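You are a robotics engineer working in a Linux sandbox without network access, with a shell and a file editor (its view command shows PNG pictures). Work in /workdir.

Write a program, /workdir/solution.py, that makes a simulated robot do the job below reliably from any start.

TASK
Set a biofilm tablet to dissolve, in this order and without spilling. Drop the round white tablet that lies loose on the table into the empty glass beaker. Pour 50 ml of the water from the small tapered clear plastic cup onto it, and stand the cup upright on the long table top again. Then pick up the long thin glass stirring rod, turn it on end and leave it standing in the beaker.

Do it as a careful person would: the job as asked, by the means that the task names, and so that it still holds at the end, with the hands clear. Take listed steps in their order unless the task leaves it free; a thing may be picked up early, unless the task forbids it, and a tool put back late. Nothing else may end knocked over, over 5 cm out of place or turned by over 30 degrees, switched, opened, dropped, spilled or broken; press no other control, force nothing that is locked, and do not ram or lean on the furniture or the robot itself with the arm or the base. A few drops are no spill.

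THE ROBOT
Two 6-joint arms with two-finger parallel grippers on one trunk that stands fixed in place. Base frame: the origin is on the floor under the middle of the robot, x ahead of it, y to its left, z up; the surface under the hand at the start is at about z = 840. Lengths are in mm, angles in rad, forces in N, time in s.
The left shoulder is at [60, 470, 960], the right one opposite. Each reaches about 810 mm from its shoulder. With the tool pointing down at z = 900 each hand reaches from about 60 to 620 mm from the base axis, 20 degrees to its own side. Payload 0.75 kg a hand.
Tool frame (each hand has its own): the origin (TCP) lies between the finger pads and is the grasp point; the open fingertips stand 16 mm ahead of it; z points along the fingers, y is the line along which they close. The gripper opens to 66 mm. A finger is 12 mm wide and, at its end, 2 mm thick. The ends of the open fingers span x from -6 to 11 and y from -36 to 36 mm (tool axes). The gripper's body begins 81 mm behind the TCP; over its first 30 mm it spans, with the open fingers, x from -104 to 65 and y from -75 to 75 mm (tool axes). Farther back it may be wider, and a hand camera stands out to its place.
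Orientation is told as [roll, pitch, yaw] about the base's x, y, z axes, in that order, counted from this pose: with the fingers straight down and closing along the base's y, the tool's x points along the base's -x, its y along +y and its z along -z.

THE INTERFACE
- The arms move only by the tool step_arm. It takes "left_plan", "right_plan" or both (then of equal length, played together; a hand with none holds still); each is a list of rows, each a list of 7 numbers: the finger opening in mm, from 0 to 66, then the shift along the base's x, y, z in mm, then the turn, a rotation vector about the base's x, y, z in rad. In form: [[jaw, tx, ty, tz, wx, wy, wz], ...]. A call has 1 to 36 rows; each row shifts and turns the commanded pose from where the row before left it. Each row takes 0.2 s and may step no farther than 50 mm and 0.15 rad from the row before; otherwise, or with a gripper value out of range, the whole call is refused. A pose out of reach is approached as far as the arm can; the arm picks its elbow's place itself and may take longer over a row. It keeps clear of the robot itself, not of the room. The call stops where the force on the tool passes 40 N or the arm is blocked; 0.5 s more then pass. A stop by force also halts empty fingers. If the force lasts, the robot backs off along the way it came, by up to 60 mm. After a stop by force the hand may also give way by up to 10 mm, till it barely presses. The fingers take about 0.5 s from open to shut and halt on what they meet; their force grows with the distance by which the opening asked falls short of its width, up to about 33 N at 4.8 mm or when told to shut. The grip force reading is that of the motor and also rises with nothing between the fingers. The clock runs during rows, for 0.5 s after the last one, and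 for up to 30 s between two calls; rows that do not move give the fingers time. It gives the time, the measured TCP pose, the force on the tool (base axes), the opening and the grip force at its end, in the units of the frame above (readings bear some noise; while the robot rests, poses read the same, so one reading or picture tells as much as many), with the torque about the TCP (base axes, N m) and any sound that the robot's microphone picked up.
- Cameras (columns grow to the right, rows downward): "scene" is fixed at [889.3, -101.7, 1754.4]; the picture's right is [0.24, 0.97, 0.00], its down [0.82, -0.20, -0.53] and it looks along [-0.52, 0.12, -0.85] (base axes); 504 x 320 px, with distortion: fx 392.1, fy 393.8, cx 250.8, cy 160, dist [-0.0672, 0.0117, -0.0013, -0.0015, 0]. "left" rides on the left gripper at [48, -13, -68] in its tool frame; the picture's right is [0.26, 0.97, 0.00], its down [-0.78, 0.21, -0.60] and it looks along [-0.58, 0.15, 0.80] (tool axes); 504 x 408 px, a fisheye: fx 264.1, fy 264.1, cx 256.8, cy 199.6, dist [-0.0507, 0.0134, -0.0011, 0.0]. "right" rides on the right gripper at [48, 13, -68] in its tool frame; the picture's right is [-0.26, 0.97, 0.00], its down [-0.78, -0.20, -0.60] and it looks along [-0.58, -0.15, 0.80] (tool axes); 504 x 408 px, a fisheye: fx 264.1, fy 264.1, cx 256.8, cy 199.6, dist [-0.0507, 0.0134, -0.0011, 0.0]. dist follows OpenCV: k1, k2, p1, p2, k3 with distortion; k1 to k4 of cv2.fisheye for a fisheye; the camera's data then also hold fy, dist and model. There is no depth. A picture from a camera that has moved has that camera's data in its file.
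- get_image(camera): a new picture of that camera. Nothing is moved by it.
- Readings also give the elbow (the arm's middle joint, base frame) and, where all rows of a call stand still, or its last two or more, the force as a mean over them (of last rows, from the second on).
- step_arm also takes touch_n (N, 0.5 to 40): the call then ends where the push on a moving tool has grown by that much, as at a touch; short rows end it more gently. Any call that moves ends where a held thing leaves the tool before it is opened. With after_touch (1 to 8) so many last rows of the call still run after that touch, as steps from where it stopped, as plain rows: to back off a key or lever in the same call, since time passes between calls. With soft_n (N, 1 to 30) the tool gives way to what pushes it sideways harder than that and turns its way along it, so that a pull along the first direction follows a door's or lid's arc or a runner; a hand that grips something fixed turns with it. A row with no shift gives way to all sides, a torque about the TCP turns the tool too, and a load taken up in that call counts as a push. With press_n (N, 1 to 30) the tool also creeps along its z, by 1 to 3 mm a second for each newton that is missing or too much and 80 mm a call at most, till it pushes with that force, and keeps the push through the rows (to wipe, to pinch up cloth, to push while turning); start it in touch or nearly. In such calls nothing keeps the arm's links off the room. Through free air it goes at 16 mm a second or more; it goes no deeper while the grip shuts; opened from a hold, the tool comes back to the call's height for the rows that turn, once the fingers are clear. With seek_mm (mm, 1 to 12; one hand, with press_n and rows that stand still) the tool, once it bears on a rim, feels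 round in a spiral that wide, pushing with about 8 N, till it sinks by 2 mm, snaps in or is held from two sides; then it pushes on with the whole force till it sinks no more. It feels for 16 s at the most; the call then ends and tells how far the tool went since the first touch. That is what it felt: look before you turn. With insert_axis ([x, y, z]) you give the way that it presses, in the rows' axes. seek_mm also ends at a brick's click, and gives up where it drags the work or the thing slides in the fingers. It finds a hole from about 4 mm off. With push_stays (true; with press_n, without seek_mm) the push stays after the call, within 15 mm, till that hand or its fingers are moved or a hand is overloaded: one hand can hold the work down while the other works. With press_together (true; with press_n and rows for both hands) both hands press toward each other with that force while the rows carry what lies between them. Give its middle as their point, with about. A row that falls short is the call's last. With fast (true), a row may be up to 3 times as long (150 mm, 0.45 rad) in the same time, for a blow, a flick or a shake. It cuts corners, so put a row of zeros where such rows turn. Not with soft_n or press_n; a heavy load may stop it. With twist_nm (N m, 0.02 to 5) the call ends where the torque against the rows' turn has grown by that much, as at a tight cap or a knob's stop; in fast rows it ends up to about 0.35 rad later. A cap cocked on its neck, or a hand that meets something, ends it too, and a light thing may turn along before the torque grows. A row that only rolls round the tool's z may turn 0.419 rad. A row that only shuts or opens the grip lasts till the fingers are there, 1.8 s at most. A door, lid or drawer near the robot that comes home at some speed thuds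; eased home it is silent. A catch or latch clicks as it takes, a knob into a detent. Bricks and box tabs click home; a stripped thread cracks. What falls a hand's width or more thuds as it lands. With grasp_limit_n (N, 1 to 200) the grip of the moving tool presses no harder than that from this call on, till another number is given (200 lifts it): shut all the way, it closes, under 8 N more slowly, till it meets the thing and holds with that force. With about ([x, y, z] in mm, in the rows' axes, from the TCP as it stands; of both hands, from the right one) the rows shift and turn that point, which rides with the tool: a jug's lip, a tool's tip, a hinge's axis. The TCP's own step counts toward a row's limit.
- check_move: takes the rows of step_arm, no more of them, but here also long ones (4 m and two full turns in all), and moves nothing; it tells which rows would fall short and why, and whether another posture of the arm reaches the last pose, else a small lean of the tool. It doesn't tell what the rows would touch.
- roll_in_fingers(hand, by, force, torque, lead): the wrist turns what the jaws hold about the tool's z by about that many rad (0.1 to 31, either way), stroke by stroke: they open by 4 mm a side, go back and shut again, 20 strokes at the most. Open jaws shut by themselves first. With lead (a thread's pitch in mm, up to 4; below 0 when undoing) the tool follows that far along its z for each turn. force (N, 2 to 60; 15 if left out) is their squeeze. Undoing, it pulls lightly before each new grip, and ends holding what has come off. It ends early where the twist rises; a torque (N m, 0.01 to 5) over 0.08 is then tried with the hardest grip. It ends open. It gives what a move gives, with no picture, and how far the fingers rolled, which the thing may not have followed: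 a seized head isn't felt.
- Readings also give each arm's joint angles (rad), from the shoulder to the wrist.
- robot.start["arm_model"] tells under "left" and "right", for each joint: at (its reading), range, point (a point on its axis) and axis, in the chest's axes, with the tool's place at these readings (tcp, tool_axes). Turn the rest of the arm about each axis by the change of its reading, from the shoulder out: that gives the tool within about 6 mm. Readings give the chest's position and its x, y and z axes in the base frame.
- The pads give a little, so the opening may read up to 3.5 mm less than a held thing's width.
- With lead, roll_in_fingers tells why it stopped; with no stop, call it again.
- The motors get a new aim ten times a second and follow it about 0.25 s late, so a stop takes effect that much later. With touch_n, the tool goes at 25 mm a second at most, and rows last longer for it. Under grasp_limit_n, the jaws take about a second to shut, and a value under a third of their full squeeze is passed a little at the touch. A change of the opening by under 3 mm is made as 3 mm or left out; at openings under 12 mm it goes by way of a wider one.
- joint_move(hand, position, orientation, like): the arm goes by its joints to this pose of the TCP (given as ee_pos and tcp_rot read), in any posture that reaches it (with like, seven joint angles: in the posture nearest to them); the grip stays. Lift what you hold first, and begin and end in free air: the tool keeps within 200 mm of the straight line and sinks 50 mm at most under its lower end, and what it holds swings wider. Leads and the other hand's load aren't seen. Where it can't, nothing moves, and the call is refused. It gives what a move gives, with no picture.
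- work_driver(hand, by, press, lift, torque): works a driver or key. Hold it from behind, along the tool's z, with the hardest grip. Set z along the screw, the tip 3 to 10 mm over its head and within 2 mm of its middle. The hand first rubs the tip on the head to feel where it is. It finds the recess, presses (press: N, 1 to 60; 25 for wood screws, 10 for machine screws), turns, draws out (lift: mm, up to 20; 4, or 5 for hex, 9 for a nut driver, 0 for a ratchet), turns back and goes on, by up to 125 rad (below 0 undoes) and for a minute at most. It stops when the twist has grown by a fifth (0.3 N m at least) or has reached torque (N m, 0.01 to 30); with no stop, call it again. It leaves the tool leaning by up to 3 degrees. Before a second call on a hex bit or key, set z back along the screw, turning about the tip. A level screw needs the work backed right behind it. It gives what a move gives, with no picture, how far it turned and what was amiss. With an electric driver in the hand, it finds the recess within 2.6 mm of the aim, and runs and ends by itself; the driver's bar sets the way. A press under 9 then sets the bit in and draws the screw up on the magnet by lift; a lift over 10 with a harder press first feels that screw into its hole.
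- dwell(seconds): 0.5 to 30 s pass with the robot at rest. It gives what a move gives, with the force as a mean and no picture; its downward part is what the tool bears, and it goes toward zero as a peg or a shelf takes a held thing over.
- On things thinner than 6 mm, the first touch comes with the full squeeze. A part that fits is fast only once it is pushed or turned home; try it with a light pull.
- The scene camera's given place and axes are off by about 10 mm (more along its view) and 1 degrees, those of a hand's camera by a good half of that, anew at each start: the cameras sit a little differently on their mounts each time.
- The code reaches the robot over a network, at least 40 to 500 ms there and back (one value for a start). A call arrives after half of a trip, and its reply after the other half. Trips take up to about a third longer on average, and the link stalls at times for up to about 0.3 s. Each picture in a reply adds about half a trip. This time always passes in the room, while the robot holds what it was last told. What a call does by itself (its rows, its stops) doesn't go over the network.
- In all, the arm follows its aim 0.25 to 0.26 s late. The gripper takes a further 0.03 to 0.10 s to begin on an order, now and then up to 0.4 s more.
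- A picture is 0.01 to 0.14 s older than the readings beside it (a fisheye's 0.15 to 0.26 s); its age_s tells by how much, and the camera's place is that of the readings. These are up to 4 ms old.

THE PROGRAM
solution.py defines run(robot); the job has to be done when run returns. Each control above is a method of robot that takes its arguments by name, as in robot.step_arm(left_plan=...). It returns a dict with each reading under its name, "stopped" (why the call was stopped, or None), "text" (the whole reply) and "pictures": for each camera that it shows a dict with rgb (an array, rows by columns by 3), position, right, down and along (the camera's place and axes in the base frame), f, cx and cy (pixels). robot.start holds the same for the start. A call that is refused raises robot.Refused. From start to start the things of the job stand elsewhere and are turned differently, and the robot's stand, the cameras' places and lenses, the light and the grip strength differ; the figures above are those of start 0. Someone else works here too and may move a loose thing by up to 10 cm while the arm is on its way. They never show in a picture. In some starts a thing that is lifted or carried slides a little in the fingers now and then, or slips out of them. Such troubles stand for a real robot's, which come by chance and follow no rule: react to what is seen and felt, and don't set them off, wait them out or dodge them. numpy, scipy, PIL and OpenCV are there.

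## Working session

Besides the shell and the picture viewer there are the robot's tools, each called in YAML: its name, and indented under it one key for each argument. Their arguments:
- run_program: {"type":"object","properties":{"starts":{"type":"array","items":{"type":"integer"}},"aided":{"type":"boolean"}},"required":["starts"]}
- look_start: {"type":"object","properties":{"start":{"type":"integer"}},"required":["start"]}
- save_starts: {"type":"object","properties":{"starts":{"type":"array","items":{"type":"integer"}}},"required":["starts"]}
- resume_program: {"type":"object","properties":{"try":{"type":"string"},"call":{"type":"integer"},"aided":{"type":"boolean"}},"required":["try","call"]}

Start 0 reads:
time_s: 0.0
left_ee_pos: [265.1, 118.2, 1141.7]
left_tcp_rot: [0.011, 0.005, -0.002]
left_wrist_force: [0.2, -0.6, 0.0]
left_torque: [0.02, 0.01, 0.0]
left_finger_gap: 66.0
left_gripper_force: 0.0
left_joint angles: [1.044, 0.236, 0.0, 0.984, 0.0, 1.934, 1.042]
left_elbow: [123.9, 360.0, 1237.9]
right_ee_pos: [263.4, -121.5, 1140.8]
right_tcp_rot: [-0.01, 0.007, 0.0]
right_wrist_force: [-0.3, 0.3, 0.3]
right_torque: [0.0, -0.01, 0.02]
right_finger_gap: 66.0
right_gripper_force: 0.0
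right_joint angles: [1.042, 0.22, 0.0, 1.009, 0.002, 1.927, 1.04]
right_elbow: [121.8, -363.0, 1240.1]
chest position: [0.1, -0.1, 960.2]
chest axes: [[1.0, -0.0002, 0.0], [0.0002, 1.0, 0.0], [0.0, 0.0, 1.0]]
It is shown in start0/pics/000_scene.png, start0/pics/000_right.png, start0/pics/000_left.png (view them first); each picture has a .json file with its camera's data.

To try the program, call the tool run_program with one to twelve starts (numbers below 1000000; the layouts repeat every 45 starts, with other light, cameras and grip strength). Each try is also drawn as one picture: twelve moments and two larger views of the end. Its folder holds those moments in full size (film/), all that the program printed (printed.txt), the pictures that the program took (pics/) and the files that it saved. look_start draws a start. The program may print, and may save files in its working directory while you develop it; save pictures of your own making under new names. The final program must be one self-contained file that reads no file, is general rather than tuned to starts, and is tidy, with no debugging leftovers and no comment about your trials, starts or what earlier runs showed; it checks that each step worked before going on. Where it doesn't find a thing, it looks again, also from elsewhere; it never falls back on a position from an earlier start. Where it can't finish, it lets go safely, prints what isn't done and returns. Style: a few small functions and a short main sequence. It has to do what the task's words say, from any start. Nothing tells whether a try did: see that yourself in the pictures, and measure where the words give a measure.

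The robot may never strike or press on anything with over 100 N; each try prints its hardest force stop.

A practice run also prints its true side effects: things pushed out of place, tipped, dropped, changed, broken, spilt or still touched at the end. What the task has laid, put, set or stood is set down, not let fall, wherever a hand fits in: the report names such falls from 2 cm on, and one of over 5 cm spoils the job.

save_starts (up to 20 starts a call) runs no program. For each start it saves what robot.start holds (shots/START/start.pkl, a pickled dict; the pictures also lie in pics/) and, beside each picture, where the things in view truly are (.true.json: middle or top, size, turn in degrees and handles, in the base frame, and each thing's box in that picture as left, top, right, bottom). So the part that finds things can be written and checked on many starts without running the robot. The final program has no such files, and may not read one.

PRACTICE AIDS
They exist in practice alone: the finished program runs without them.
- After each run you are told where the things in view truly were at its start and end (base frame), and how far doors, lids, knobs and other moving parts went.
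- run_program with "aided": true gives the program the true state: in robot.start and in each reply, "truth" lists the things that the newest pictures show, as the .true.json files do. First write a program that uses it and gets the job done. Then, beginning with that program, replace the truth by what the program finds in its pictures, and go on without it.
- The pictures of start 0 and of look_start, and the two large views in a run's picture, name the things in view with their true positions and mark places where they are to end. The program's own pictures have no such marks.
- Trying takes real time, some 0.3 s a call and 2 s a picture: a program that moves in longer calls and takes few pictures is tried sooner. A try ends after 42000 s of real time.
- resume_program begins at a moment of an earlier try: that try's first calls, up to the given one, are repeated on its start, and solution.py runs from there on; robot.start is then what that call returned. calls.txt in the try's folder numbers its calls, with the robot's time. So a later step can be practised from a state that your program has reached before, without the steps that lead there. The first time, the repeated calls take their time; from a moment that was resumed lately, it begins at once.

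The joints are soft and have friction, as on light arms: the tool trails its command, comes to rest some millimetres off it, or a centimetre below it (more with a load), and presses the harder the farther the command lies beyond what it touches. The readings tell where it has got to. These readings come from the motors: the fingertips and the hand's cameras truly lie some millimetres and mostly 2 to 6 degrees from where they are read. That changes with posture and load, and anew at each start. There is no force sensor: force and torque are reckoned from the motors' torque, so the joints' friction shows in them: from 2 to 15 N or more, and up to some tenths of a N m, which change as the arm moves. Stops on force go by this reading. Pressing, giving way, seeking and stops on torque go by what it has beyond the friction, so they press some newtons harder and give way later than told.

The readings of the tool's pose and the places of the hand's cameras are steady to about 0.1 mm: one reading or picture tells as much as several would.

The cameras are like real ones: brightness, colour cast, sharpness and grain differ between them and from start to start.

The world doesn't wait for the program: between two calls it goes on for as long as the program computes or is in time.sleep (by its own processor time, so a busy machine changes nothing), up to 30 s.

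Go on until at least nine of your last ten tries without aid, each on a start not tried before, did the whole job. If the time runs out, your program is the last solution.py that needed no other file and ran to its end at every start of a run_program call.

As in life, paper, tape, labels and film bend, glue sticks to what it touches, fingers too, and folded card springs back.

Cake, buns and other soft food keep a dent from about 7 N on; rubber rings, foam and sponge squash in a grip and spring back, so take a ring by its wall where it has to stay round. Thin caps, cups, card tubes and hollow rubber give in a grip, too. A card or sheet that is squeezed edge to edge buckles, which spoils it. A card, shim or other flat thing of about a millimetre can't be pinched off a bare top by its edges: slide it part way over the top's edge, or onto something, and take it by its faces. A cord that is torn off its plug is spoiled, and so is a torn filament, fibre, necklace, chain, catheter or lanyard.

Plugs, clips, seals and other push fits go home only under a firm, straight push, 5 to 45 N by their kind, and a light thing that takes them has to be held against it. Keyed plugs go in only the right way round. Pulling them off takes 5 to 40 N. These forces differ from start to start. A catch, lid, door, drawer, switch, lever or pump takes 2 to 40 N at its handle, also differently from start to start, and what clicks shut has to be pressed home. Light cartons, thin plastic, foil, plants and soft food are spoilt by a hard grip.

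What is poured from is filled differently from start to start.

```bash
cd /workdir; ls -laR . | head -50; cat start0/pics/*.json; nproc; python3 -c "import cv2, scipy, numpy; print(cv2.__version__, scipy.__version__, numpy.__version__)"; pip list 2>/dev/null
```

```text
.:
total 16
drwxr-xr-x  4 agent agent 4096 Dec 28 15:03 .
drwxr-xr-x 22 root  root  4096 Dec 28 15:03 ..
drwxr-xr-x  2 agent agent 4096 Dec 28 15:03 pics
drwxr-xr-x  3 agent agent 4096 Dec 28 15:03 start0

./pics:
total 8
drwxr-xr-x 2 agent agent 4096 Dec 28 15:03 .
drwxr-xr-x 4 agent agent 4096 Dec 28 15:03 ..

./start0:
total 12
drwxr-xr-x 3 agent agent 4096 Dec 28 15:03 .
drwxr-xr-x 4 agent agent 4096 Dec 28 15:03 ..
drwxr-xr-x 2 agent agent 4096 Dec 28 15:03 pics

./start0/pics:
total 864
drwxr-xr-x 2 agent agent   4096 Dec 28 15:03 .
drwxr-xr-x 3 agent agent   4096 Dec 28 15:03 ..
-rw-r--r-- 1 agent agent    270 Jan  1  1970 000_left.json
-rw-r--r-- 1 agent agent 309308 Jan  1  1970 000_left.png
-rw-r--r-- 1 agent agent    273 Jan  1  1970 000_right.json
-rw-r--r-- 1 agent agent 286870 Jan  1  1970 000_right.png
-rw-r--r-- 1 agent agent    275 Jan  1  1970 000_scene.json
-rw-r--r-- 1 agent agent 261301 Jan  1  1970 000_scene.png
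{"position": [216.6, 105.1, 1210.2], "right": [-0.2549, 0.9669, 0.0098], "down": [0.7792, 0.1994, 0.5942], "along": [0.5726, 0.1591, -0.8042], "f": 264.1, "cx": 256.8, "cy": 199.6, "fy": 264.1, "dist": [-0.0507, 0.0134, -0.0011, 0.0], "model": "fisheye", "age_s": 0.167}{"position": [215.8, -108.2, 1209.7], "right": [0.2555, 0.9668, -0.0128], "down": [0.7801, -0.1982, 0.5934], "along": [0.5712, -0.1617, -0.8048], "f": 264.1, "cx": 256.8, "cy": 199.6, "fy": 264.1, "dist": [-0.0507, 0.0134, -0.0011, 0.0], "model": "fisheye", "age_s": 0.161}{"position": [889.3, -101.7, 1754.4], "right": [0.2352, 0.9719, 0.0], "down": [0.8234, -0.1993, -0.5313], "along": [-0.5164, 0.125, -0.8472], "f": 392.1, "cx": 250.8, "cy": 160.0, "fy": 393.8, "dist": [-0.0672, 0.0117, -0.0013, -0.0015, 0], "model": "radial", "age_s": 0.087}2
4.12.0 1.16.1 2.3.5
```

View /workdir/start0/pics/000_scene.png

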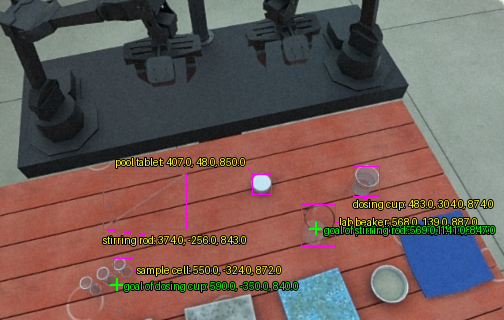

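View /workdir/start0/pics/000_right.png

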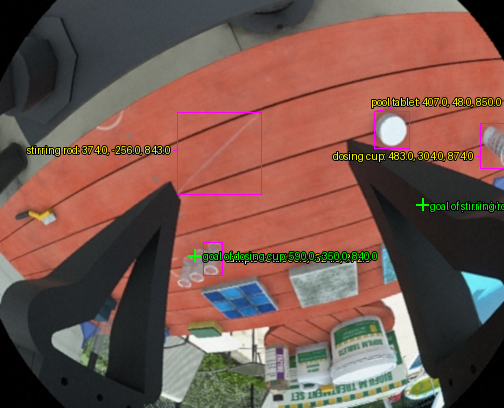

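View /workdir/start0/pics/000_left.png

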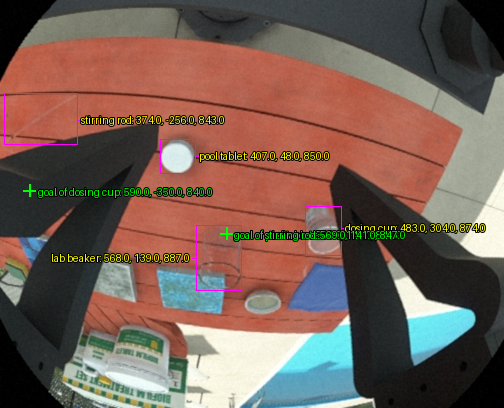

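save_starts:
  starts: [0,1,2,3,4,5,6,7,8,9,10,11,12,13,14,15,16,17,18,19]

```text
shots/0: start.pkl, pics/000_scene.true.json, pics/000_right.true.json, pics/000_left.true.json
shots/1: start.pkl, pics/000_scene.true.json, pics/000_right.true.json, pics/000_left.true.json
shots/2: start.pkl, pics/000_scene.true.json, pics/000_right.true.json, pics/000_left.true.json
shots/3: start.pkl, pics/000_scene.true.json, pics/000_right.true.json, pics/000_left.true.json
shots/4: start.pkl, pics/000_scene.true.json, pics/000_right.true.json, pics/000_left.true.json
shots/5: start.pkl, pics/000_scene.true.json, pics/000_right.true.json, pics/000_left.true.json
shots/6: start.pkl, pics/000_scene.true.json, pics/000_right.true.json, pics/000_left.true.json
shots/7: start.pkl, pics/000_scene.true.json, pics/000_right.true.json, pics/000_left.true.json
shots/8: start.pkl, pics/000_scene.true.json, pics/000_right.true.json, pics/000_left.true.json
shots/9: start.pkl, pics/000_scene.true.json, pics/000_right.true.json, pics/000_left.true.json
shots/10: start.pkl, pics/000_scene.true.json, pics/000_right.true.json, pics/000_left.true.json
shots/11: start.pkl, pics/000_scene.true.json, pics/000_right.true.json, pics/000_left.true.json
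shots/12: start.pkl, pics/000_scene.true.json, pics/000_right.true.json, pics/000_left.true.json
shots/13: start.pkl, pics/000_scene.true.json, pics/000_right.true.json, pics/000_left.true.json
shots/14: start.pkl, pics/000_scene.true.json, pics/000_right.true.json, pics/000_left.true.json
shots/15: start.pkl, pics/000_scene.true.json, pics/000_right.true.json, pics/000_left.true.json
shots/16: start.pkl, pics/000_scene.true.json, pics/000_right.true.json, pics/000_left.true.json
shots/17: start.pkl, pics/000_scene.true.json, pics/000_right.true.json, pics/000_left.true.json
shots/18: start.pkl, pics/000_scene.true.json, pics/000_right.true.json, pics/000_left.true.json
shots/19: start.pkl, pics/000_scene.true.json, pics/000_right.true.json, pics/000_left.true.json
```

```bash
cd /workdir; ls -R shots | head -40; cat shots/0/pics/*scene*.true.json; free -g
```

```text
shots:
0
1
10
11
12
13
14
15
16
17
18
19
2
3
4
5
6
7
8
9

shots/0:
pics
start.pkl

shots/0/pics:
000_left.json
000_left.png
000_left.true.json
000_right.json
000_right.png
000_right.true.json
000_scene.json
000_scene.png
000_scene.true.json

shots/1:
pics
start.pkl
{"time_s": 0.0, "things": [{"name": "pool tablet", "centre": [407.0, 48.0, 850.0], "size": [50.0, 49.0, 20.0], "yaw": -115.0, "tilt": 0, "foot_top_z": [840.0, 860.0], "box": [252, 174, 271, 194]}, {"name": "lab beaker", "centre": [568.0, 139.0, 887.0], "size": [75.0, 71.0, 95.0], "yaw": 52.0, "tilt": 0, "foot_top_z": [840.0, 935.0], "box": [301, 204, 335, 246]}, {"name": "dosing cup", "centre": [483.0, 304.0, 874.0], "size": [60.0, 60.0, 68.0], "yaw": -11.0, "tilt": 0, "foot_top_z": [840.0, 908.0], "box": [353, 166, 379, 196]}, {"name": "patio table", "top": [590.0, -350.0, 840.0], "size": [1780.0, 700.0], "yaw": -90.0}, {"name": "stirring rod",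 "centre": [374.0, -256.0, 843.0], "size": [250.0, 7.0, 7.0], "yaw": 114.0, "tilt": 0, "foot_top_z": [840.0, 847.0], "box": [103, 173, 186, 229]}, {"name": "sample cell", "centre": [550.0, -324.0, 872.0], "size": [27.0, 27.0, 64.0], "yaw": -90.0, "tilt": 0, "foot_top_z": [840.0, 904.0], "box": [113, 258, 133, 277]}]}               total        used        free      shared  buff/cache   available
Mem:               3           0           3           0           0           3
Swap:              0           0           0
```

save_starts:
  starts: [20,21,22,23,24,25,26,27,28,29,30,31,32,33,34,35,36,37,38,39]

```text
shots/20: start.pkl, pics/000_scene.true.json, pics/000_right.true.json, pics/000_left.true.json
shots/21: start.pkl, pics/000_scene.true.json, pics/000_right.true.json, pics/000_left.true.json
shots/22: start.pkl, pics/000_scene.true.json, pics/000_right.true.json, pics/000_left.true.json
shots/23: start.pkl, pics/000_scene.true.json, pics/000_right.true.json, pics/000_left.true.json
shots/24: start.pkl, pics/000_scene.true.json, pics/000_right.true.json, pics/000_left.true.json
shots/25: start.pkl, pics/000_scene.true.json, pics/000_right.true.json, pics/000_left.true.json
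shots/26: start.pkl, pics/000_scene.true.json, pics/000_right.true.json, pics/000_left.true.json
shots/27: start.pkl, pics/000_scene.true.json, pics/000_right.true.json, pics/000_left.true.json
shots/28: start.pkl, pics/000_scene.true.json, pics/000_right.true.json, pics/000_left.true.json
shots/29: start.pkl, pics/000_scene.true.json, pics/000_right.true.json, pics/000_left.true.json
shots/30: start.pkl, pics/000_scene.true.json, pics/000_right.true.json, pics/000_left.true.json
shots/31: start.pkl, pics/000_scene.true.json, pics/000_right.true.json, pics/000_left.true.json
shots/32: start.pkl, pics/000_scene.true.json, pics/000_right.true.json, pics/000_left.true.json
shots/33: start.pkl, pics/000_scene.true.json, pics/000_right.true.json, pics/000_left.true.json
shots/34: start.pkl, pics/000_scene.true.json, pics/000_right.true.json, pics/000_left.true.json
shots/35: start.pkl, pics/000_scene.true.json, pics/000_right.true.json, pics/000_left.true.json
shots/36: start.pkl, pics/000_scene.true.json, pics/000_right.true.json, pics/000_left.true.json
shots/37: start.pkl, pics/000_scene.true.json, pics/000_right.true.json, pics/000_left.true.json
shots/38: start.pkl, pics/000_scene.true.json, pics/000_right.true.json, pics/000_left.true.json
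shots/39: start.pkl, pics/000_scene.true.json, pics/000_right.true.json, pics/000_left.true.json
```

```bash
cd /workdir; cat > /tmp/a.py <<'E'
import json,glob,pickle,numpy as np
for s in range(45):
    try:
        T={}
        for c in ['scene','left','right']:
            for t in json.load(open(f'shots/{s}/pics/000_{c}.true.json'))['things']:
                T.setdefault(t['name'],(t,[]))[1].append(c[0])
    except Exception as e: continue
    print(s, ' | '.join(f"{n.split()[-1]} {[int(v) for v in t.get('centre',t.get('top'))]} {[int(v) for v in t['size']]} y{int(t['yaw'])} {''.join(c)}" for n,(t,c) in sorted(T.items())))
d=pickle.load(open('shots/0/start.pkl','rb'))
for k,v in d.items():
    if k!='pictures': print(k,repr(v))
print({k:{a:(b if a!='rgb' else b.shape) for a,b in v.items()} for k,v in d['pictures'].items()})
E
python3 /tmp/a.py
```

```text
0 cup [483, 304, 874] [60, 60, 68] y-11 slr | beaker [568, 139, 887] [75, 71, 95] y52 slr | table [590, -350, 840] [1780, 700] y-90 slr | tablet [407, 48, 850] [50, 49, 20] y-115 slr | cell [550, -324, 872] [27, 27, 64] y-90 slr | rod [374, -256, 843] [250, 7, 7] y114 slr
1 cup [515, 321, 874] [60, 60, 68] y172 slr | beaker [508, 11, 887] [75, 71, 95] y130 slr | table [590, -350, 840] [1780, 700] y-90 slr | tablet [264, 276, 850] [50, 49, 20] y11 slr | cell [550, -256, 872] [27, 27, 64] y-90 ssllrr | rod [523, -146, 843] [250, 7, 7] y165 slr
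2 cup [442, 266, 874] [60, 60, 68] y-172 slr | beaker [554, -50, 887] [75, 71, 95] y115 slr | table [590, -200, 840] [1780, 700] y-90 slr | tablet [287, 109, 850] [50, 49, 20] y-71 slr | rod [356, -146, 843] [250, 7, 7] y-66 slr
3 cup [509, 223, 874] [60, 60, 68] y-6 slr | beaker [514, 68, 887] [75, 71, 95] y75 slr | table [590, -250, 840] [1780, 700] y-90 slr | tablet [274, 26, 850] [50, 49, 20] y13 slr | cell [439, -330, 872] [27, 27, 64] y-90 ssslllrrr | rod [314, -252, 843] [250, 7, 7] y-130 slrTraceback (most recent call last):
  File "/tmp/a.py", line 9, in <module>
    print(s, ' | '.join(f"{n.split()[-1]} {[int(v) for v in t.get('centre',t.get('top'))]} {[int(v) for v in t['size']]} y{int(t['yaw'])} {''.join(c)}" for n,(t,c) in sorted(T.items())))
             ~~~~~~~~~~^^^^^^^^^^^^^^^^^^^^^^^^^^^^^^^^^^^^^^^^^^^^^^^^^^^^^^^^^^^^^^^^^^^^^^^^^^^^^^^^^^^^^^^^^^^^^^^^^^^^^^^^^^^^^^^^^^^^^^^^^^^^^^^^^^^^^^^^^^^^^^^^^^^^^^^^^^^^^^^^^^
  File "/tmp/a.py", line 9, in <genexpr>
    print(s, ' | '.join(f"{n.split()[-1]} {[int(v) for v in t.get('centre',t.get('top'))]} {[int(v) for v in t['size']]} y{int(t['yaw'])} {''.join(c)}" for n,(t,c) in sorted(T.items())))
                                                                                                             ~^^^^^^^^
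KeyError: 'size'
```

save_starts:
  starts: [40,41,42,43,44,45,46,47,48,49,50,51,52,53,54,55,56,57,58,59]

```text
shots/40: start.pkl, pics/000_scene.true.json, pics/000_right.true.json, pics/000_left.true.json
shots/41: start.pkl, pics/000_scene.true.json, pics/000_right.true.json, pics/000_left.true.json
shots/42: start.pkl, pics/000_scene.true.json, pics/000_right.true.json, pics/000_left.true.json
shots/43: start.pkl, pics/000_scene.true.json, pics/000_right.true.json, pics/000_left.true.json
shots/44: start.pkl, pics/000_scene.true.json, pics/000_right.true.json, pics/000_left.true.json
shots/45: start.pkl, pics/000_scene.true.json, pics/000_right.true.json, pics/000_left.true.json
shots/46: start.pkl, pics/000_scene.true.json, pics/000_right.true.json, pics/000_left.true.json
shots/47: start.pkl, pics/000_scene.true.json, pics/000_right.true.json, pics/000_left.true.json
shots/48: start.pkl, pics/000_scene.true.json, pics/000_right.true.json, pics/000_left.true.json
shots/49: start.pkl, pics/000_scene.true.json, pics/000_right.true.json, pics/000_left.true.json
shots/50: start.pkl, pics/000_scene.true.json, pics/000_right.true.json, pics/000_left.true.json
shots/51: start.pkl, pics/000_scene.true.json, pics/000_right.true.json, pics/000_left.true.json
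shots/52: start.pkl, pics/000_scene.true.json, pics/000_right.true.json, pics/000_left.true.json
shots/53: start.pkl, pics/000_scene.true.json, pics/000_right.true.json, pics/000_left.true.json
shots/54: start.pkl, pics/000_scene.true.json, pics/000_right.true.json, pics/000_left.true.json
shots/55: start.pkl, pics/000_scene.true.json, pics/000_right.true.json, pics/000_left.true.json
shots/56: start.pkl, pics/000_scene.true.json, pics/000_right.true.json, pics/000_left.true.json
shots/57: start.pkl, pics/000_scene.true.json, pics/000_right.true.json, pics/000_left.true.json
shots/58: start.pkl, pics/000_scene.true.json, pics/000_right.true.json, pics/000_left.true.json
shots/59: start.pkl, pics/000_scene.true.json, pics/000_right.true.json, pics/000_left.true.json
```

```bash
cd /workdir; cat > /tmp/a.py <<'E'
import json,glob,pickle,numpy as np
for s in range(48):
    try:
        T={}
        for c in ['scene','left','right']:
            for t in json.load(open(f'shots/{s}/pics/000_{c}.true.json'))['things']:
                T.setdefault(t['name'],(t,[]))[1].append(c[0])
    except Exception as e: continue
    print(s, '|'.join(f"{n.split()[-1]} {[int(v) for v in t.get('centre',t.get('top',[0]))][:2]}{' y%d'%t.get('yaw',0) if 'rod' in n else ''} {''.join(c) if len(c)!=3 else ''}" for n,(t,c) in sorted(T.items())))
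d=pickle.load(open('shots/0/start.pkl','rb'))
for k,v in d.items():
    if k not in('pictures','text'): print(k,repr(v))
print({k:{a:(b if a!='rgb' else b.shape) for a,b in v.items()} for k,v in d['pictures'].items()}['left'])
E
python3 /tmp/a.py
```

```text
0 cup [483, 304] |beaker [568, 139] |table [590, -350] |tablet [407, 48] |cell [550, -324] |rod [374, -256] y114 
1 cup [515, 321] |beaker [508, 11] |table [590, -350] |tablet [264, 276] |cell [550, -256] ssllrr|rod [523, -146] y165 
2 cup [442, 266] |beaker [554, -50] |table [590, -200] |tablet [287, 109] |rod [356, -146] y-66 
3 cup [509, 223] |beaker [514, 68] |table [590, -250] |tablet [274, 26] |cell [439, -330] ssslllrrr|rod [314, -252] y-130 
4 spray [560, -610] |trigger [560, -573] |cup [427, 371] |brush [314, -409] |beaker [582, 25] |hood [657, -460] |table [590, 0] |tablet [346, 182] |key [560, -432] |key [560, -488] |cell [574, -263] |rod [370, -34] y53 |meter [610, -460] |key [560, -460] 
5 cup [543, 318] |beaker [483, 162] |table [590, -250] |tablet [342, 122] |cell [550, -278] |rod [380, -113] y-125 
6 cloth [703, 433] |cup [585, 131] |beaker [604, -68] |table [590, -350] |tablet [401, 38] |rod [459, -391] y-19 
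7 cup [436, 205] |beaker [562, -23] |table [590, -250] |tablet [336, 51] |cell [550, -416] |rod [448, -237] y144 
8 cloth [703, 483] |cup [461, 64] |beaker [559, -109] |table [590, -300] |tablet [481, -28] |cell [550, -428] |rod [345, -227] y-47 
9 cup [471, 299] |beaker [527, 40] |table [640, -250] |tablet [494, 169] |rod [425, -175] y-148 
10 cloth [703, 483] |cup [443, 76] |beaker [619, -251] |table [590, -300] |tablet [330, -186] |cell [550, -532] ssllrr|rod [449, -326] y-138 
11 cup [601, 148] |beaker [587, -56] |table [590, -350] |tablet [274, 30] |rod [350, -232] y-102 
12 cup [416, -10] |beaker [542, -81] |table [590, -250] |tablet [303, -57] |rod [549, -304] y-112 
13 cup [478, 280] |beaker [606, 14] |table [590, -400] |tablet [416, 34] |cell [550, -333] |rod [350, -140] y-117 
14 cup [397, 282] |brush [314, -659] |beaker [442, 100] |table [590, -250] |tablet [344, 463] |key [560, -682] |rod [384, -51] y-127 
15 cup [500, 7] |beaker [498, -88] |table [590, -250] |tablet [275, 104] |cell [550, -445] ssllrr|rod [425, -415] y122 
16 cup [507, 277] |beaker [488, 62] |table [590, -250] |tablet [387, 185] |cell [550, -271] |rod [390, -23] y92 
17 cup [529, 201] |beaker [589, 37] |table [640, -250] |tablet [316, 81] |rod [464, -181] y-73 
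18 cloth [703, 483] |cup [382, 16] |beaker [455, -112] |table [590, -300] |tablet [299, 107] |rod [519, -314] y-177 
19 cup [570, 271] |beaker [497, -121] |table [590, -350] |tablet [283, 129] |cell [550, -378] ssllrr|rod [446, -349] y-105 
20 cloth [703, 483] |cup [479, 161] |beaker [367, -52] |table [590, -300] |tablet [324, 49] |cell [515, -380] ssllrr|rod [371, -305] y-152 
21 cup [607, 112] |beaker [513, 7] |table [590, -300] |tablet [331, 66] |cell [550, -290] ssslllrrr|rod [374, -153] y13 
22 cup [610, 153] |beaker [600, -56] |table [590, -200] |tablet [414, 105] |rod [526, -178] y-13 
23 cup [568, 235] |beaker [528, 36] |table [590, -300] |tablet [464, 182] |cell [550, -265] ssllrr|rod [347, -112] y51 
24 cup [516, 201] |beaker [506, 79] |table [590, -300] |tablet [384, 72] |rod [447, -134] y-156 
25 cup [415, 366] |brush [314, -709] |beaker [537, 191] |table [590, -300] |tablet [414, 193] |cell [574, -292] ssllrr|rod [536, -19] y-40 
26 cup [581, 67] |beaker [453, -89] |table [590, -350] |tablet [342, -135] |cell [550, -517] |rod [515, -336] y37 
27 cup [600, 181] |beaker [540, -75] |table [640, -350] |tablet [468, 172] |cell [600, -359] |rod [418, -283] y4 
28 cup [461, 246] |beaker [508, 62] |table [590, -350] |tablet [400, 122] |cell [550, -317] ssslllrrr|rod [382, -114] y154 
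29 cloth [703, 483] |cup [437, 69] |beaker [492, -231] |table [590, -300] |tablet [413, -125] |rod [491, -460] y-7 
30 cup [605, 365] |beaker [615, 10] |table [590, -250] |tablet [410, 284] |cell [550, -248] ssllrr|rod [399, 43] y80 
31 cup [523, 224] |beaker [588, -34] |table [590, -400] |tablet [294, 177] |rod [423, -248] y65 
32 trigger [560, -823] |cup [489, 407] |brush [314, -659] |beaker [559, 197] |table [590, -250] |tablet [343, 431] |key [560, -682] |rod [456, 77] y-17 
33 cup [493, 202] |beaker [546, 26] |table [640, -300] |tablet [435, 44] |rod [410, -258] y9 
34 cup [442, 101] |beaker [562, -23] |table [590, -350] |tablet [352, -21] |cell [466, -430] ssslllrrr|rod [379, -373] y99 
35 cup [404, 153] |beaker [602, -39] |table [590, -250] |tablet [429, 42] |cell [550, -422] |rod [487, -148] y10 
36 cup [446, 71] |beaker [459, -160] |table [590, -300] |tablet [375, -162] |cell [550, -519] ssslllrrr|rod [461, -339] y-102 
37 cup [471, 256] |brush [314, -659] |beaker [525, 132] |table [590, -250] |tablet [280, 297] |key [560, -682] |cell [574, -348] ssslllrrr|rod [327, -114] y36 
38 cup [547, 62] |beaker [503, -167] |table [590, -300] |tablet [289, -46] |cell [550, -453] ssllrr|rod [530, -333] y145 
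39 cup [614, 110] |beaker [417, 15] |table [590, -100] |tablet [425, 303] |cell [550, -317] |rod [555, -192] y-134 
40 cloth [703, 533] |cup [459, -26] |beaker [566, -120] |table [590, -250] |tablet [320, 103] |rod [534, -268] y-150 
41 trigger [560, -823] |cup [549, 440] |brush [314, -659] |beaker [481, 111] |table [590, -250] |tablet [294, 435] |key [560, -682] |rod [463, -40] y-141 
42 cup [582, 253] |beaker [468, 118] |table [590, -250] |tablet [362, 313] |cell [550, -178] ssslllrrr|rod [497, 51] y-1 
43 cup [551, 124] |beaker [460, 15] |table [590, -300] |tablet [289, 34] |rod [514, -100] y157 
44 cup [594, 219] |beaker [593, -138] |table [590, -300] |tablet [340, 101] |cell [604, -380] |rod [403, -265] y60 
45 cup [483, 304] |beaker [568, 140] |table [590, -350] |tablet [407, 48] |cell [550, -324] |rod [374, -256] y114 
46 cup [515, 321] |beaker [508, 11] |table [590, -350] |tablet [264, 276] |cell [550, -256] ssllrr|rod [523, -146] y165 
47 cup [442, 266] |beaker [554, -50] |table [590, -200] |tablet [287, 109] |rod [356, -146] y-66 
stopped None
time_s 0.0
left_ee_pos [265.1, 118.2, 1141.7]
left_tcp_rot [0.011, 0.005, -0.002]
left_wrist_force [0.2, -0.6, 0.0]
left_torque [0.02, 0.01, 0.0]
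left_finger_gap 66.0
left_gripper_force 0.0
left_joint angles [1.044, 0.236, 0.0, 0.984, 0.0, 1.934, 1.042]
left_elbow [123.9, 360.0, 1237.9]
right_ee_pos [263.4, -121.5, 1140.8]
right_tcp_rot [-0.01, 0.007, 0.0]
right_wrist_force [-0.3, 0.3, 0.3]
right_torque [0.0, -0.01, 0.02]
right_finger_gap 66.0
right_gripper_force 0.0
right_joint angles [1.042, 0.22, 0.0, 1.009, 0.002, 1.927, 1.04]
right_elbow [121.8, -363.0, 1240.1]
chest position [0.1, -0.1, 960.2]
chest axes [[1.0, -0.0002, 0.0], [0.0002, 1.0, 0.0], [0.0, 0.0, 1.0]]
arm_model {'left': {'at': [1.04301, 0.2351, 0.0, 0.98349, 0.00017, 1.93435, 1.04144], 'range': [[-3.05433, 3.05433], [-1.81514, 1.22173], [0.0, 0.0], [0.03491, 3.10669], [-3.05433, 3.05433], [-1.8326, 2.19911], [-3.05433, 3.05433]], 'point': [[60.0, 470.0, -48.0], [60.0, 470.0, 0.0], [60.0, 470.0, 0.0], [124.3, 359.6, 277.9], [218.9, 197.4, 346.9], [266.1, 116.3, 381.4], [265.5, 117.4, 276.6]], 'axis': [[0.0, 0.0, -1.0], [0.864, 0.5036, 0.0], [0.0, 0.0, 0.0], [0.864, 0.5036, 0.0], [-0.4727, 0.8109, -0.345], [0.864, 0.5036, -0.0001], [0.0058, -0.0097, 0.9999]], 'slides': [False, False, False, False, False, False, False], 'tcp': [265.1, 118.3, 181.7], 'tool_axes': [[-1.0, 0.0009, 0.005], [0.001, 1.0, 0.0097], [-0.005, 0.0097, -0.9999]]}, 'right': {'at': [1.04231, 0.21991, 0.0, 1.0081, 0.00087, 1.92649, 1.04091], 'range': [[-3.05433, 3.05433], [-1.81514, 1.22173], [0.0, 0.0], [0.03491, 3.10669], [-3.05433, 3.05433], [-1.8326, 2.19911], [-3.05433, 3.05433]], 'point': [[60.0, -470.0, -48.1], [60.0, -470.0, 0.0], [60.0, -470.0, 0.0], [122.3, -363.3, 279.8], [217.3, -200.7, 347.0], [264.8, -119.3, 380.7], [264.0, -120.5, 275.9]], 'axis': [[0.0, 0.0, 1.0], [-0.8635, 0.5043, 0.0], [0.0, 0.0, 0.0], [-0.8635, 0.5043, 0.0], [0.4749, 0.8133, 0.3363], [-0.8637, 0.504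, 0.0009], [-0.0072, -0.0106, -0.9999]], 'slides': [False, False, False, False, False, False, False], 'tcp': [263.4, -121.5, 180.9], 'tool_axes': [[-1.0, -0.0008, 0.0064], [-0.0008, 0.9999, -0.0106], [-0.0064, -0.0106, -0.9999]]}}
{'position': array([ 216.6,  105.1, 1210.2]), 'right': array([-0.2549,  0.9669,  0.0098]), 'down': array([0.7792, 0.1994, 0.5942]), 'along': array([ 0.5726,  0.1591, -0.8042]), 'f': 264.1, 'cx': 256.8, 'cy': 199.6, 'fy': 264.1, 'dist': array([-0.0507,  0.0134, -0.0011,  0.    ]), 'model': 'fisheye', 'age_s': 0.167, 'rgb': (408, 504, 3)}
```

```bash
cd /workdir; mkdir -p dev v; cat > dev/mont.py <<'E'
import sys,cv2,numpy as np
def mont(files,out,cols=3,scale=1.0,labels=None):
    ims=[cv2.imread(f) if isinstance(f,str) else f for f in files]
    ims=[cv2.resize(i,None,fx=scale,fy=scale,interpolation=cv2.INTER_CUBIC if scale>1 else cv2.INTER_AREA) for i in ims]
    h=max(i.shape[0] for i in ims);w=max(i.shape[1] for i in ims)
    rows=(len(ims)+cols-1)//cols
    M=np.zeros((rows*h,cols*w,3),np.uint8)
    for k,i in enumerate(ims):
        if i.ndim==2:i=cv2.cvtColor(i,cv2.COLOR_GRAY2BGR)
        i=i.copy()
        l=labels[k] if labels else (files[k][-28:] if isinstance(files[k],str) else str(k))
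        cv2.putText(i,str(l),(3,12),0,0.4,(0,0,0),3);cv2.putText(i,str(l),(3,12),0,0.4,(0,255,255),1)
        M[k//cols*h:k//cols*h+i.shape[0],k%cols*w:k%cols*w+i.shape[1]]=i
    cv2.imwrite(out,M)
if __name__=='__main__':
    mont(sys.argv[4:],sys.argv[1],int(sys.argv[2]),float(sys.argv[3]))
E
python3 dev/mont.py v/a.png 3 1.2 shots/{1,2,3,4,5,6,7,8,9,10,11,12}/pics/000_scene.png
python3 dev/mont.py v/b.png 3 1.2 shots/{1,2,3}/pics/000_left.png shots/{1,2,3}/pics/000_right.png
```

```text
(no output)
```

View /workdir/v/a.png

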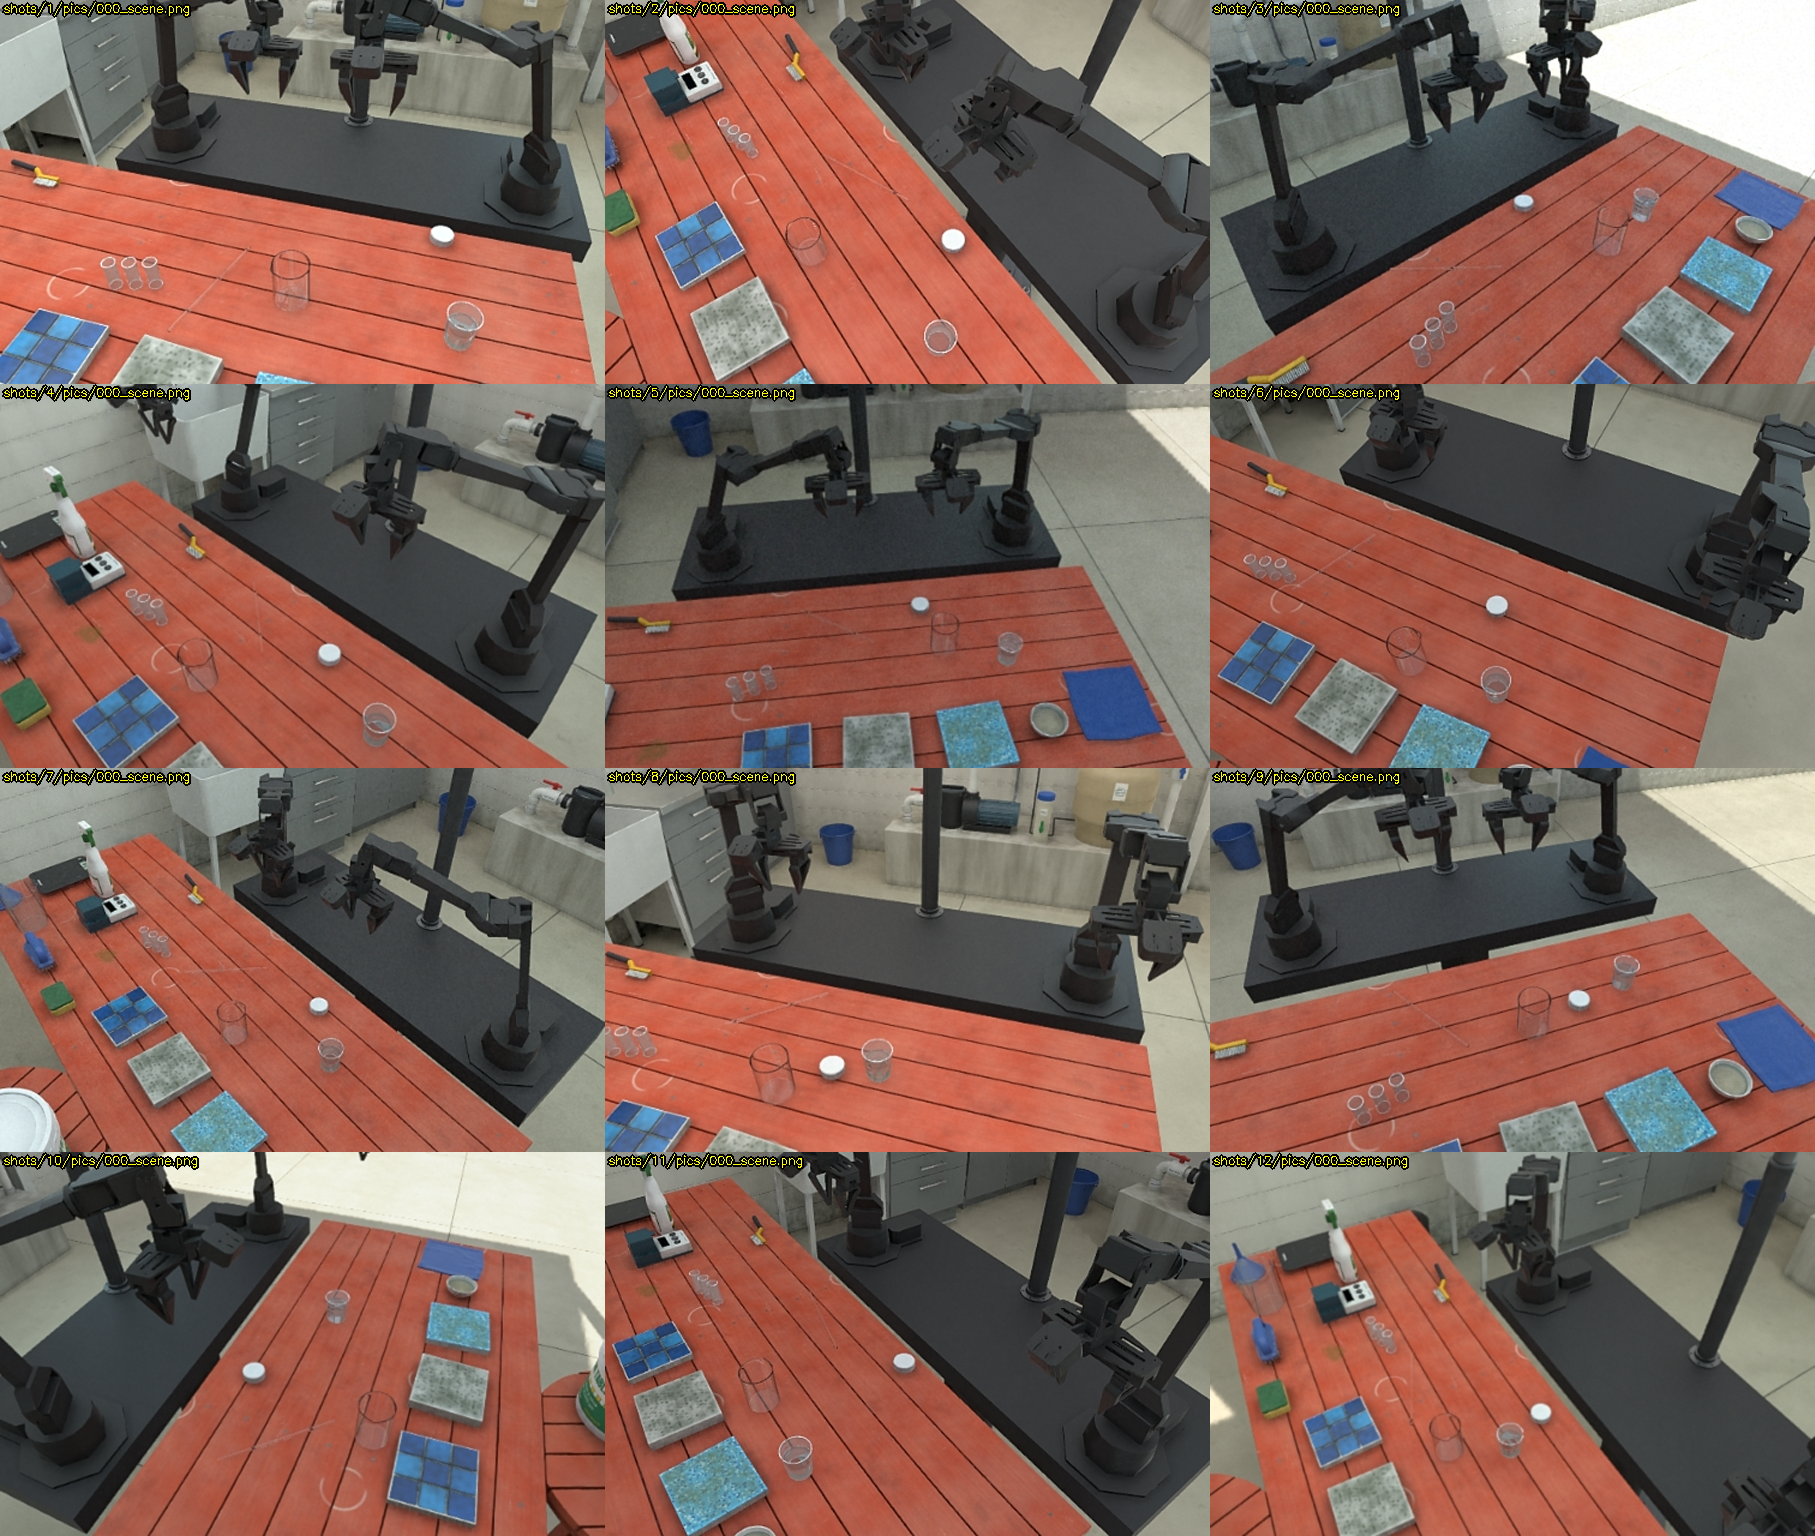

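View /workdir/v/b.png

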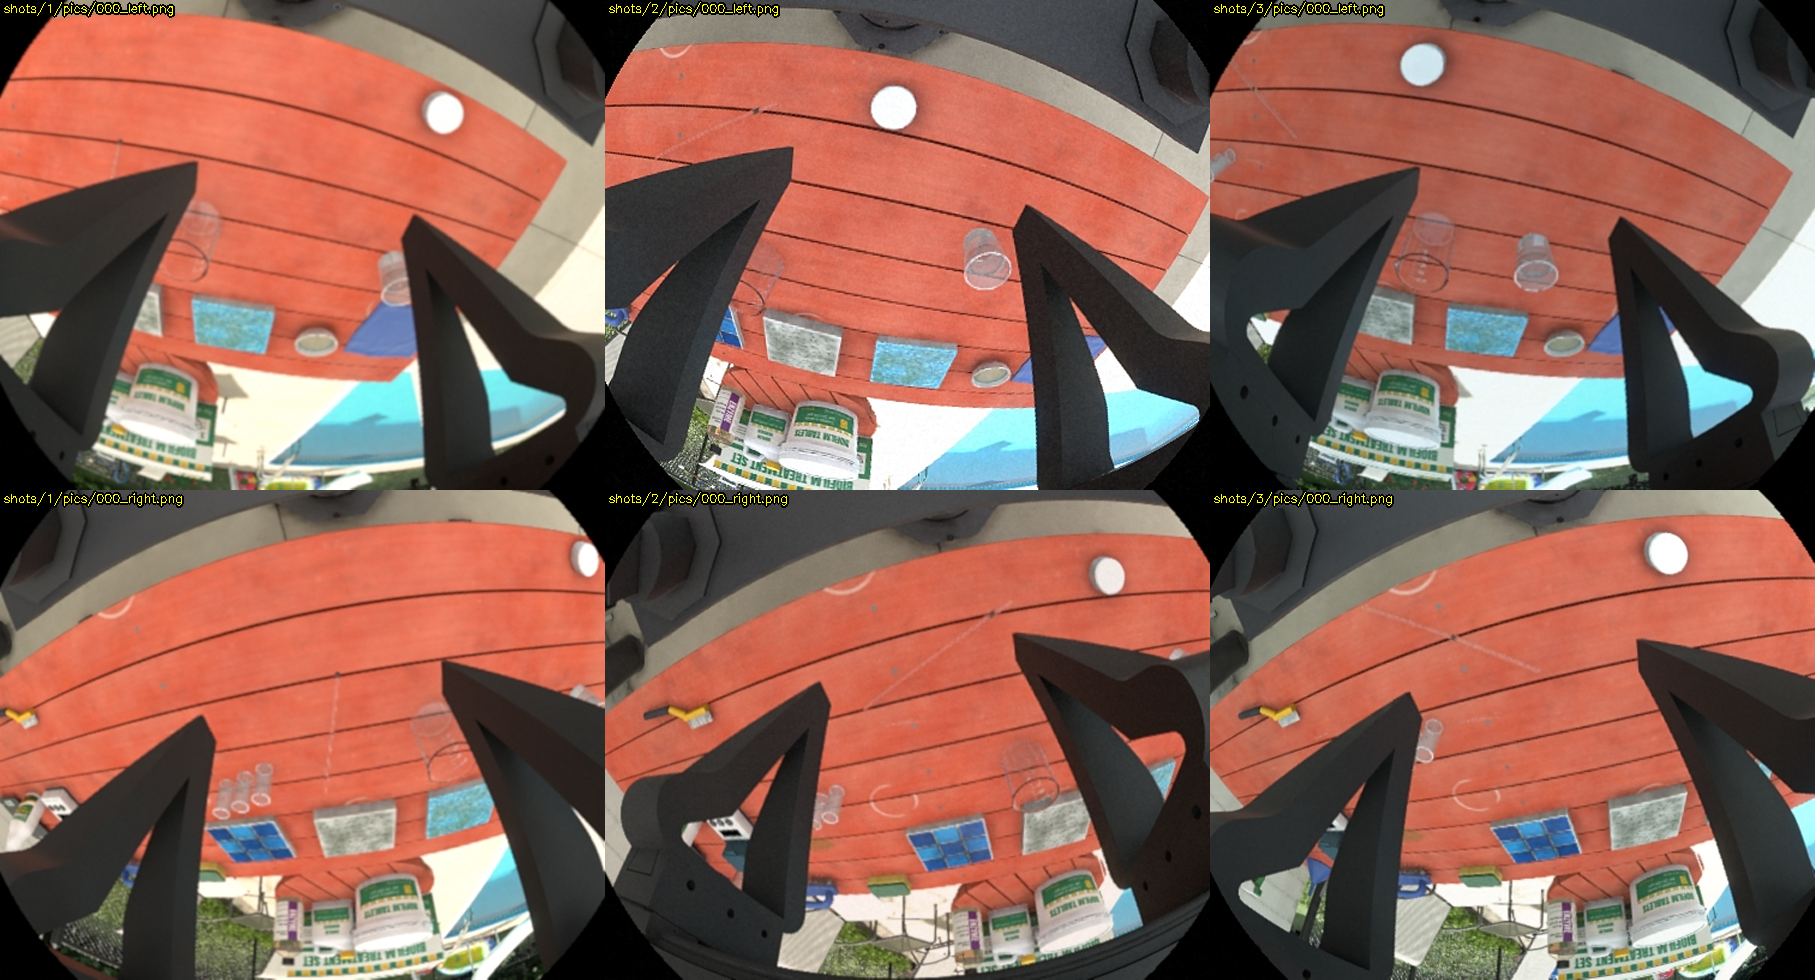

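```bash
cd /workdir; cat > solution.py <<'E'
import numpy as np, pickle, time
from scipy.spatial.transform import Rotation as Rot
DOWN=np.diag([-1.,1,-1])
def pose(r,h): return np.array(r[h+'_ee_pos']),Rot.from_euler('xyz',r[h+'_tcp_rot']).as_matrix()@DOWN
def ori(yaw,dip): return Rot.from_euler('yz',[-(np.pi/2-dip),yaw]).as_matrix()@DOWN
log=[]
def run(robot):
    r=robot.start
    T={t['name']:t for t in r['truth']}
    print(r['truth']); print([a for a in dir(robot)])
    cmd={h:pose(r,h) for h in('left','right')}
    def go(h,p,R,jaw=66,**k):
        p0,R0=cmd[h]; d=np.array(p)-p0; w=Rot.from_matrix(R@R0.T).as_rotvec()
        n=int(max(np.linalg.norm(d)/30,np.linalg.norm(w)/.1,1))+1
        t=time.time()
        r=robot.step_arm(**{h+'_plan':[[jaw,*(d/n),*(w/n)]]*n+[[jaw,0,0,0,0,0,0]]*2},**k)
        cmd[h]=(np.array(p,float),R)
        q,Q=pose(r,h)
        print(h,'t',r['time_s'],'real',round(time.time()-t,1),'err',(q-p).round(1),np.degrees(Rot.from_matrix(Q@R.T).as_rotvec()).round(1),r[h+'_wrist_force'],r['stopped'],list(r['pictures']),r[h+'_finger_gap'],r[h+'_gripper_force'])
        return r
    def shot(h):
        r=robot.get_image(camera=h); log.append(dict(r)); return r
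    cup=np.array(T['dosing cup']['centre']); bk=np.array(T['lab beaker']['centre']); tab=np.array(T['pool tablet']['centre']); rod=np.array(T['stirring rod']['centre'])
    r=go('left',[400,200,1100],ori(-.6,np.radians(110))); print(r['text']); print(r.keys())
    r=shot('left'); print(r['text']); print(r.keys())
    go('left',[400,200,1100],ori(-.6,np.radians(110)),jaw=0); shot('left')
    go('left',[400,200,1100],ori(-.6,np.radians(110)),jaw=30); shot('left')
    go('right',rod+[0,0,200],ori(.6,np.radians(110))); shot('right')
    go('right',rod+[0,0,80],ori(np.radians(114),np.radians(90))); shot('right')
    go('right',rod+[0,0,35],ori(np.radians(114),np.radians(90))); shot('right')
    go('right',rod+[0,0,200],ori(.6,np.radians(90)))
    yaw=np.arctan2(tab[1]-470,tab[0]-60)
    go('left',tab+[0,0,100],ori(yaw,np.radians(90))); shot('left')
    go('left',tab+[0,0,40],ori(yaw,np.radians(90))); shot('left')
    go('left',tab+[0,0,180],ori(yaw,np.radians(90)))
    yaw=np.arctan2(bk[1]-470,bk[0]-60)
    go('left',bk+[0,0,130],ori(yaw,np.radians(70))); shot('left')
    go('left',bk+[0,0,85],ori(yaw,np.radians(70))); shot('left')
    go('left',bk+[0,0,160],ori(yaw,np.radians(70)))
    yaw=np.arctan2(cup[1]-470,cup[0]-60); u=np.array([np.cos(yaw),np.sin(yaw),0])
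    go('left',cup-80*u+[0,0,150],ori(yaw,np.radians(70))); shot('left')
    go('left',cup-80*u+[0,0,60],ori(yaw,np.radians(50))); shot('left')
    go('left',cup-70*u+[0,0,15],ori(yaw,np.radians(50))); shot('left')
    go('left',cup-50*u+[0,0,15],ori(yaw,np.radians(40))); shot('left')
    shot('scene')
    pickle.dump(log,open('log.pkl','wb'))
E
```

```text
(no output)
```

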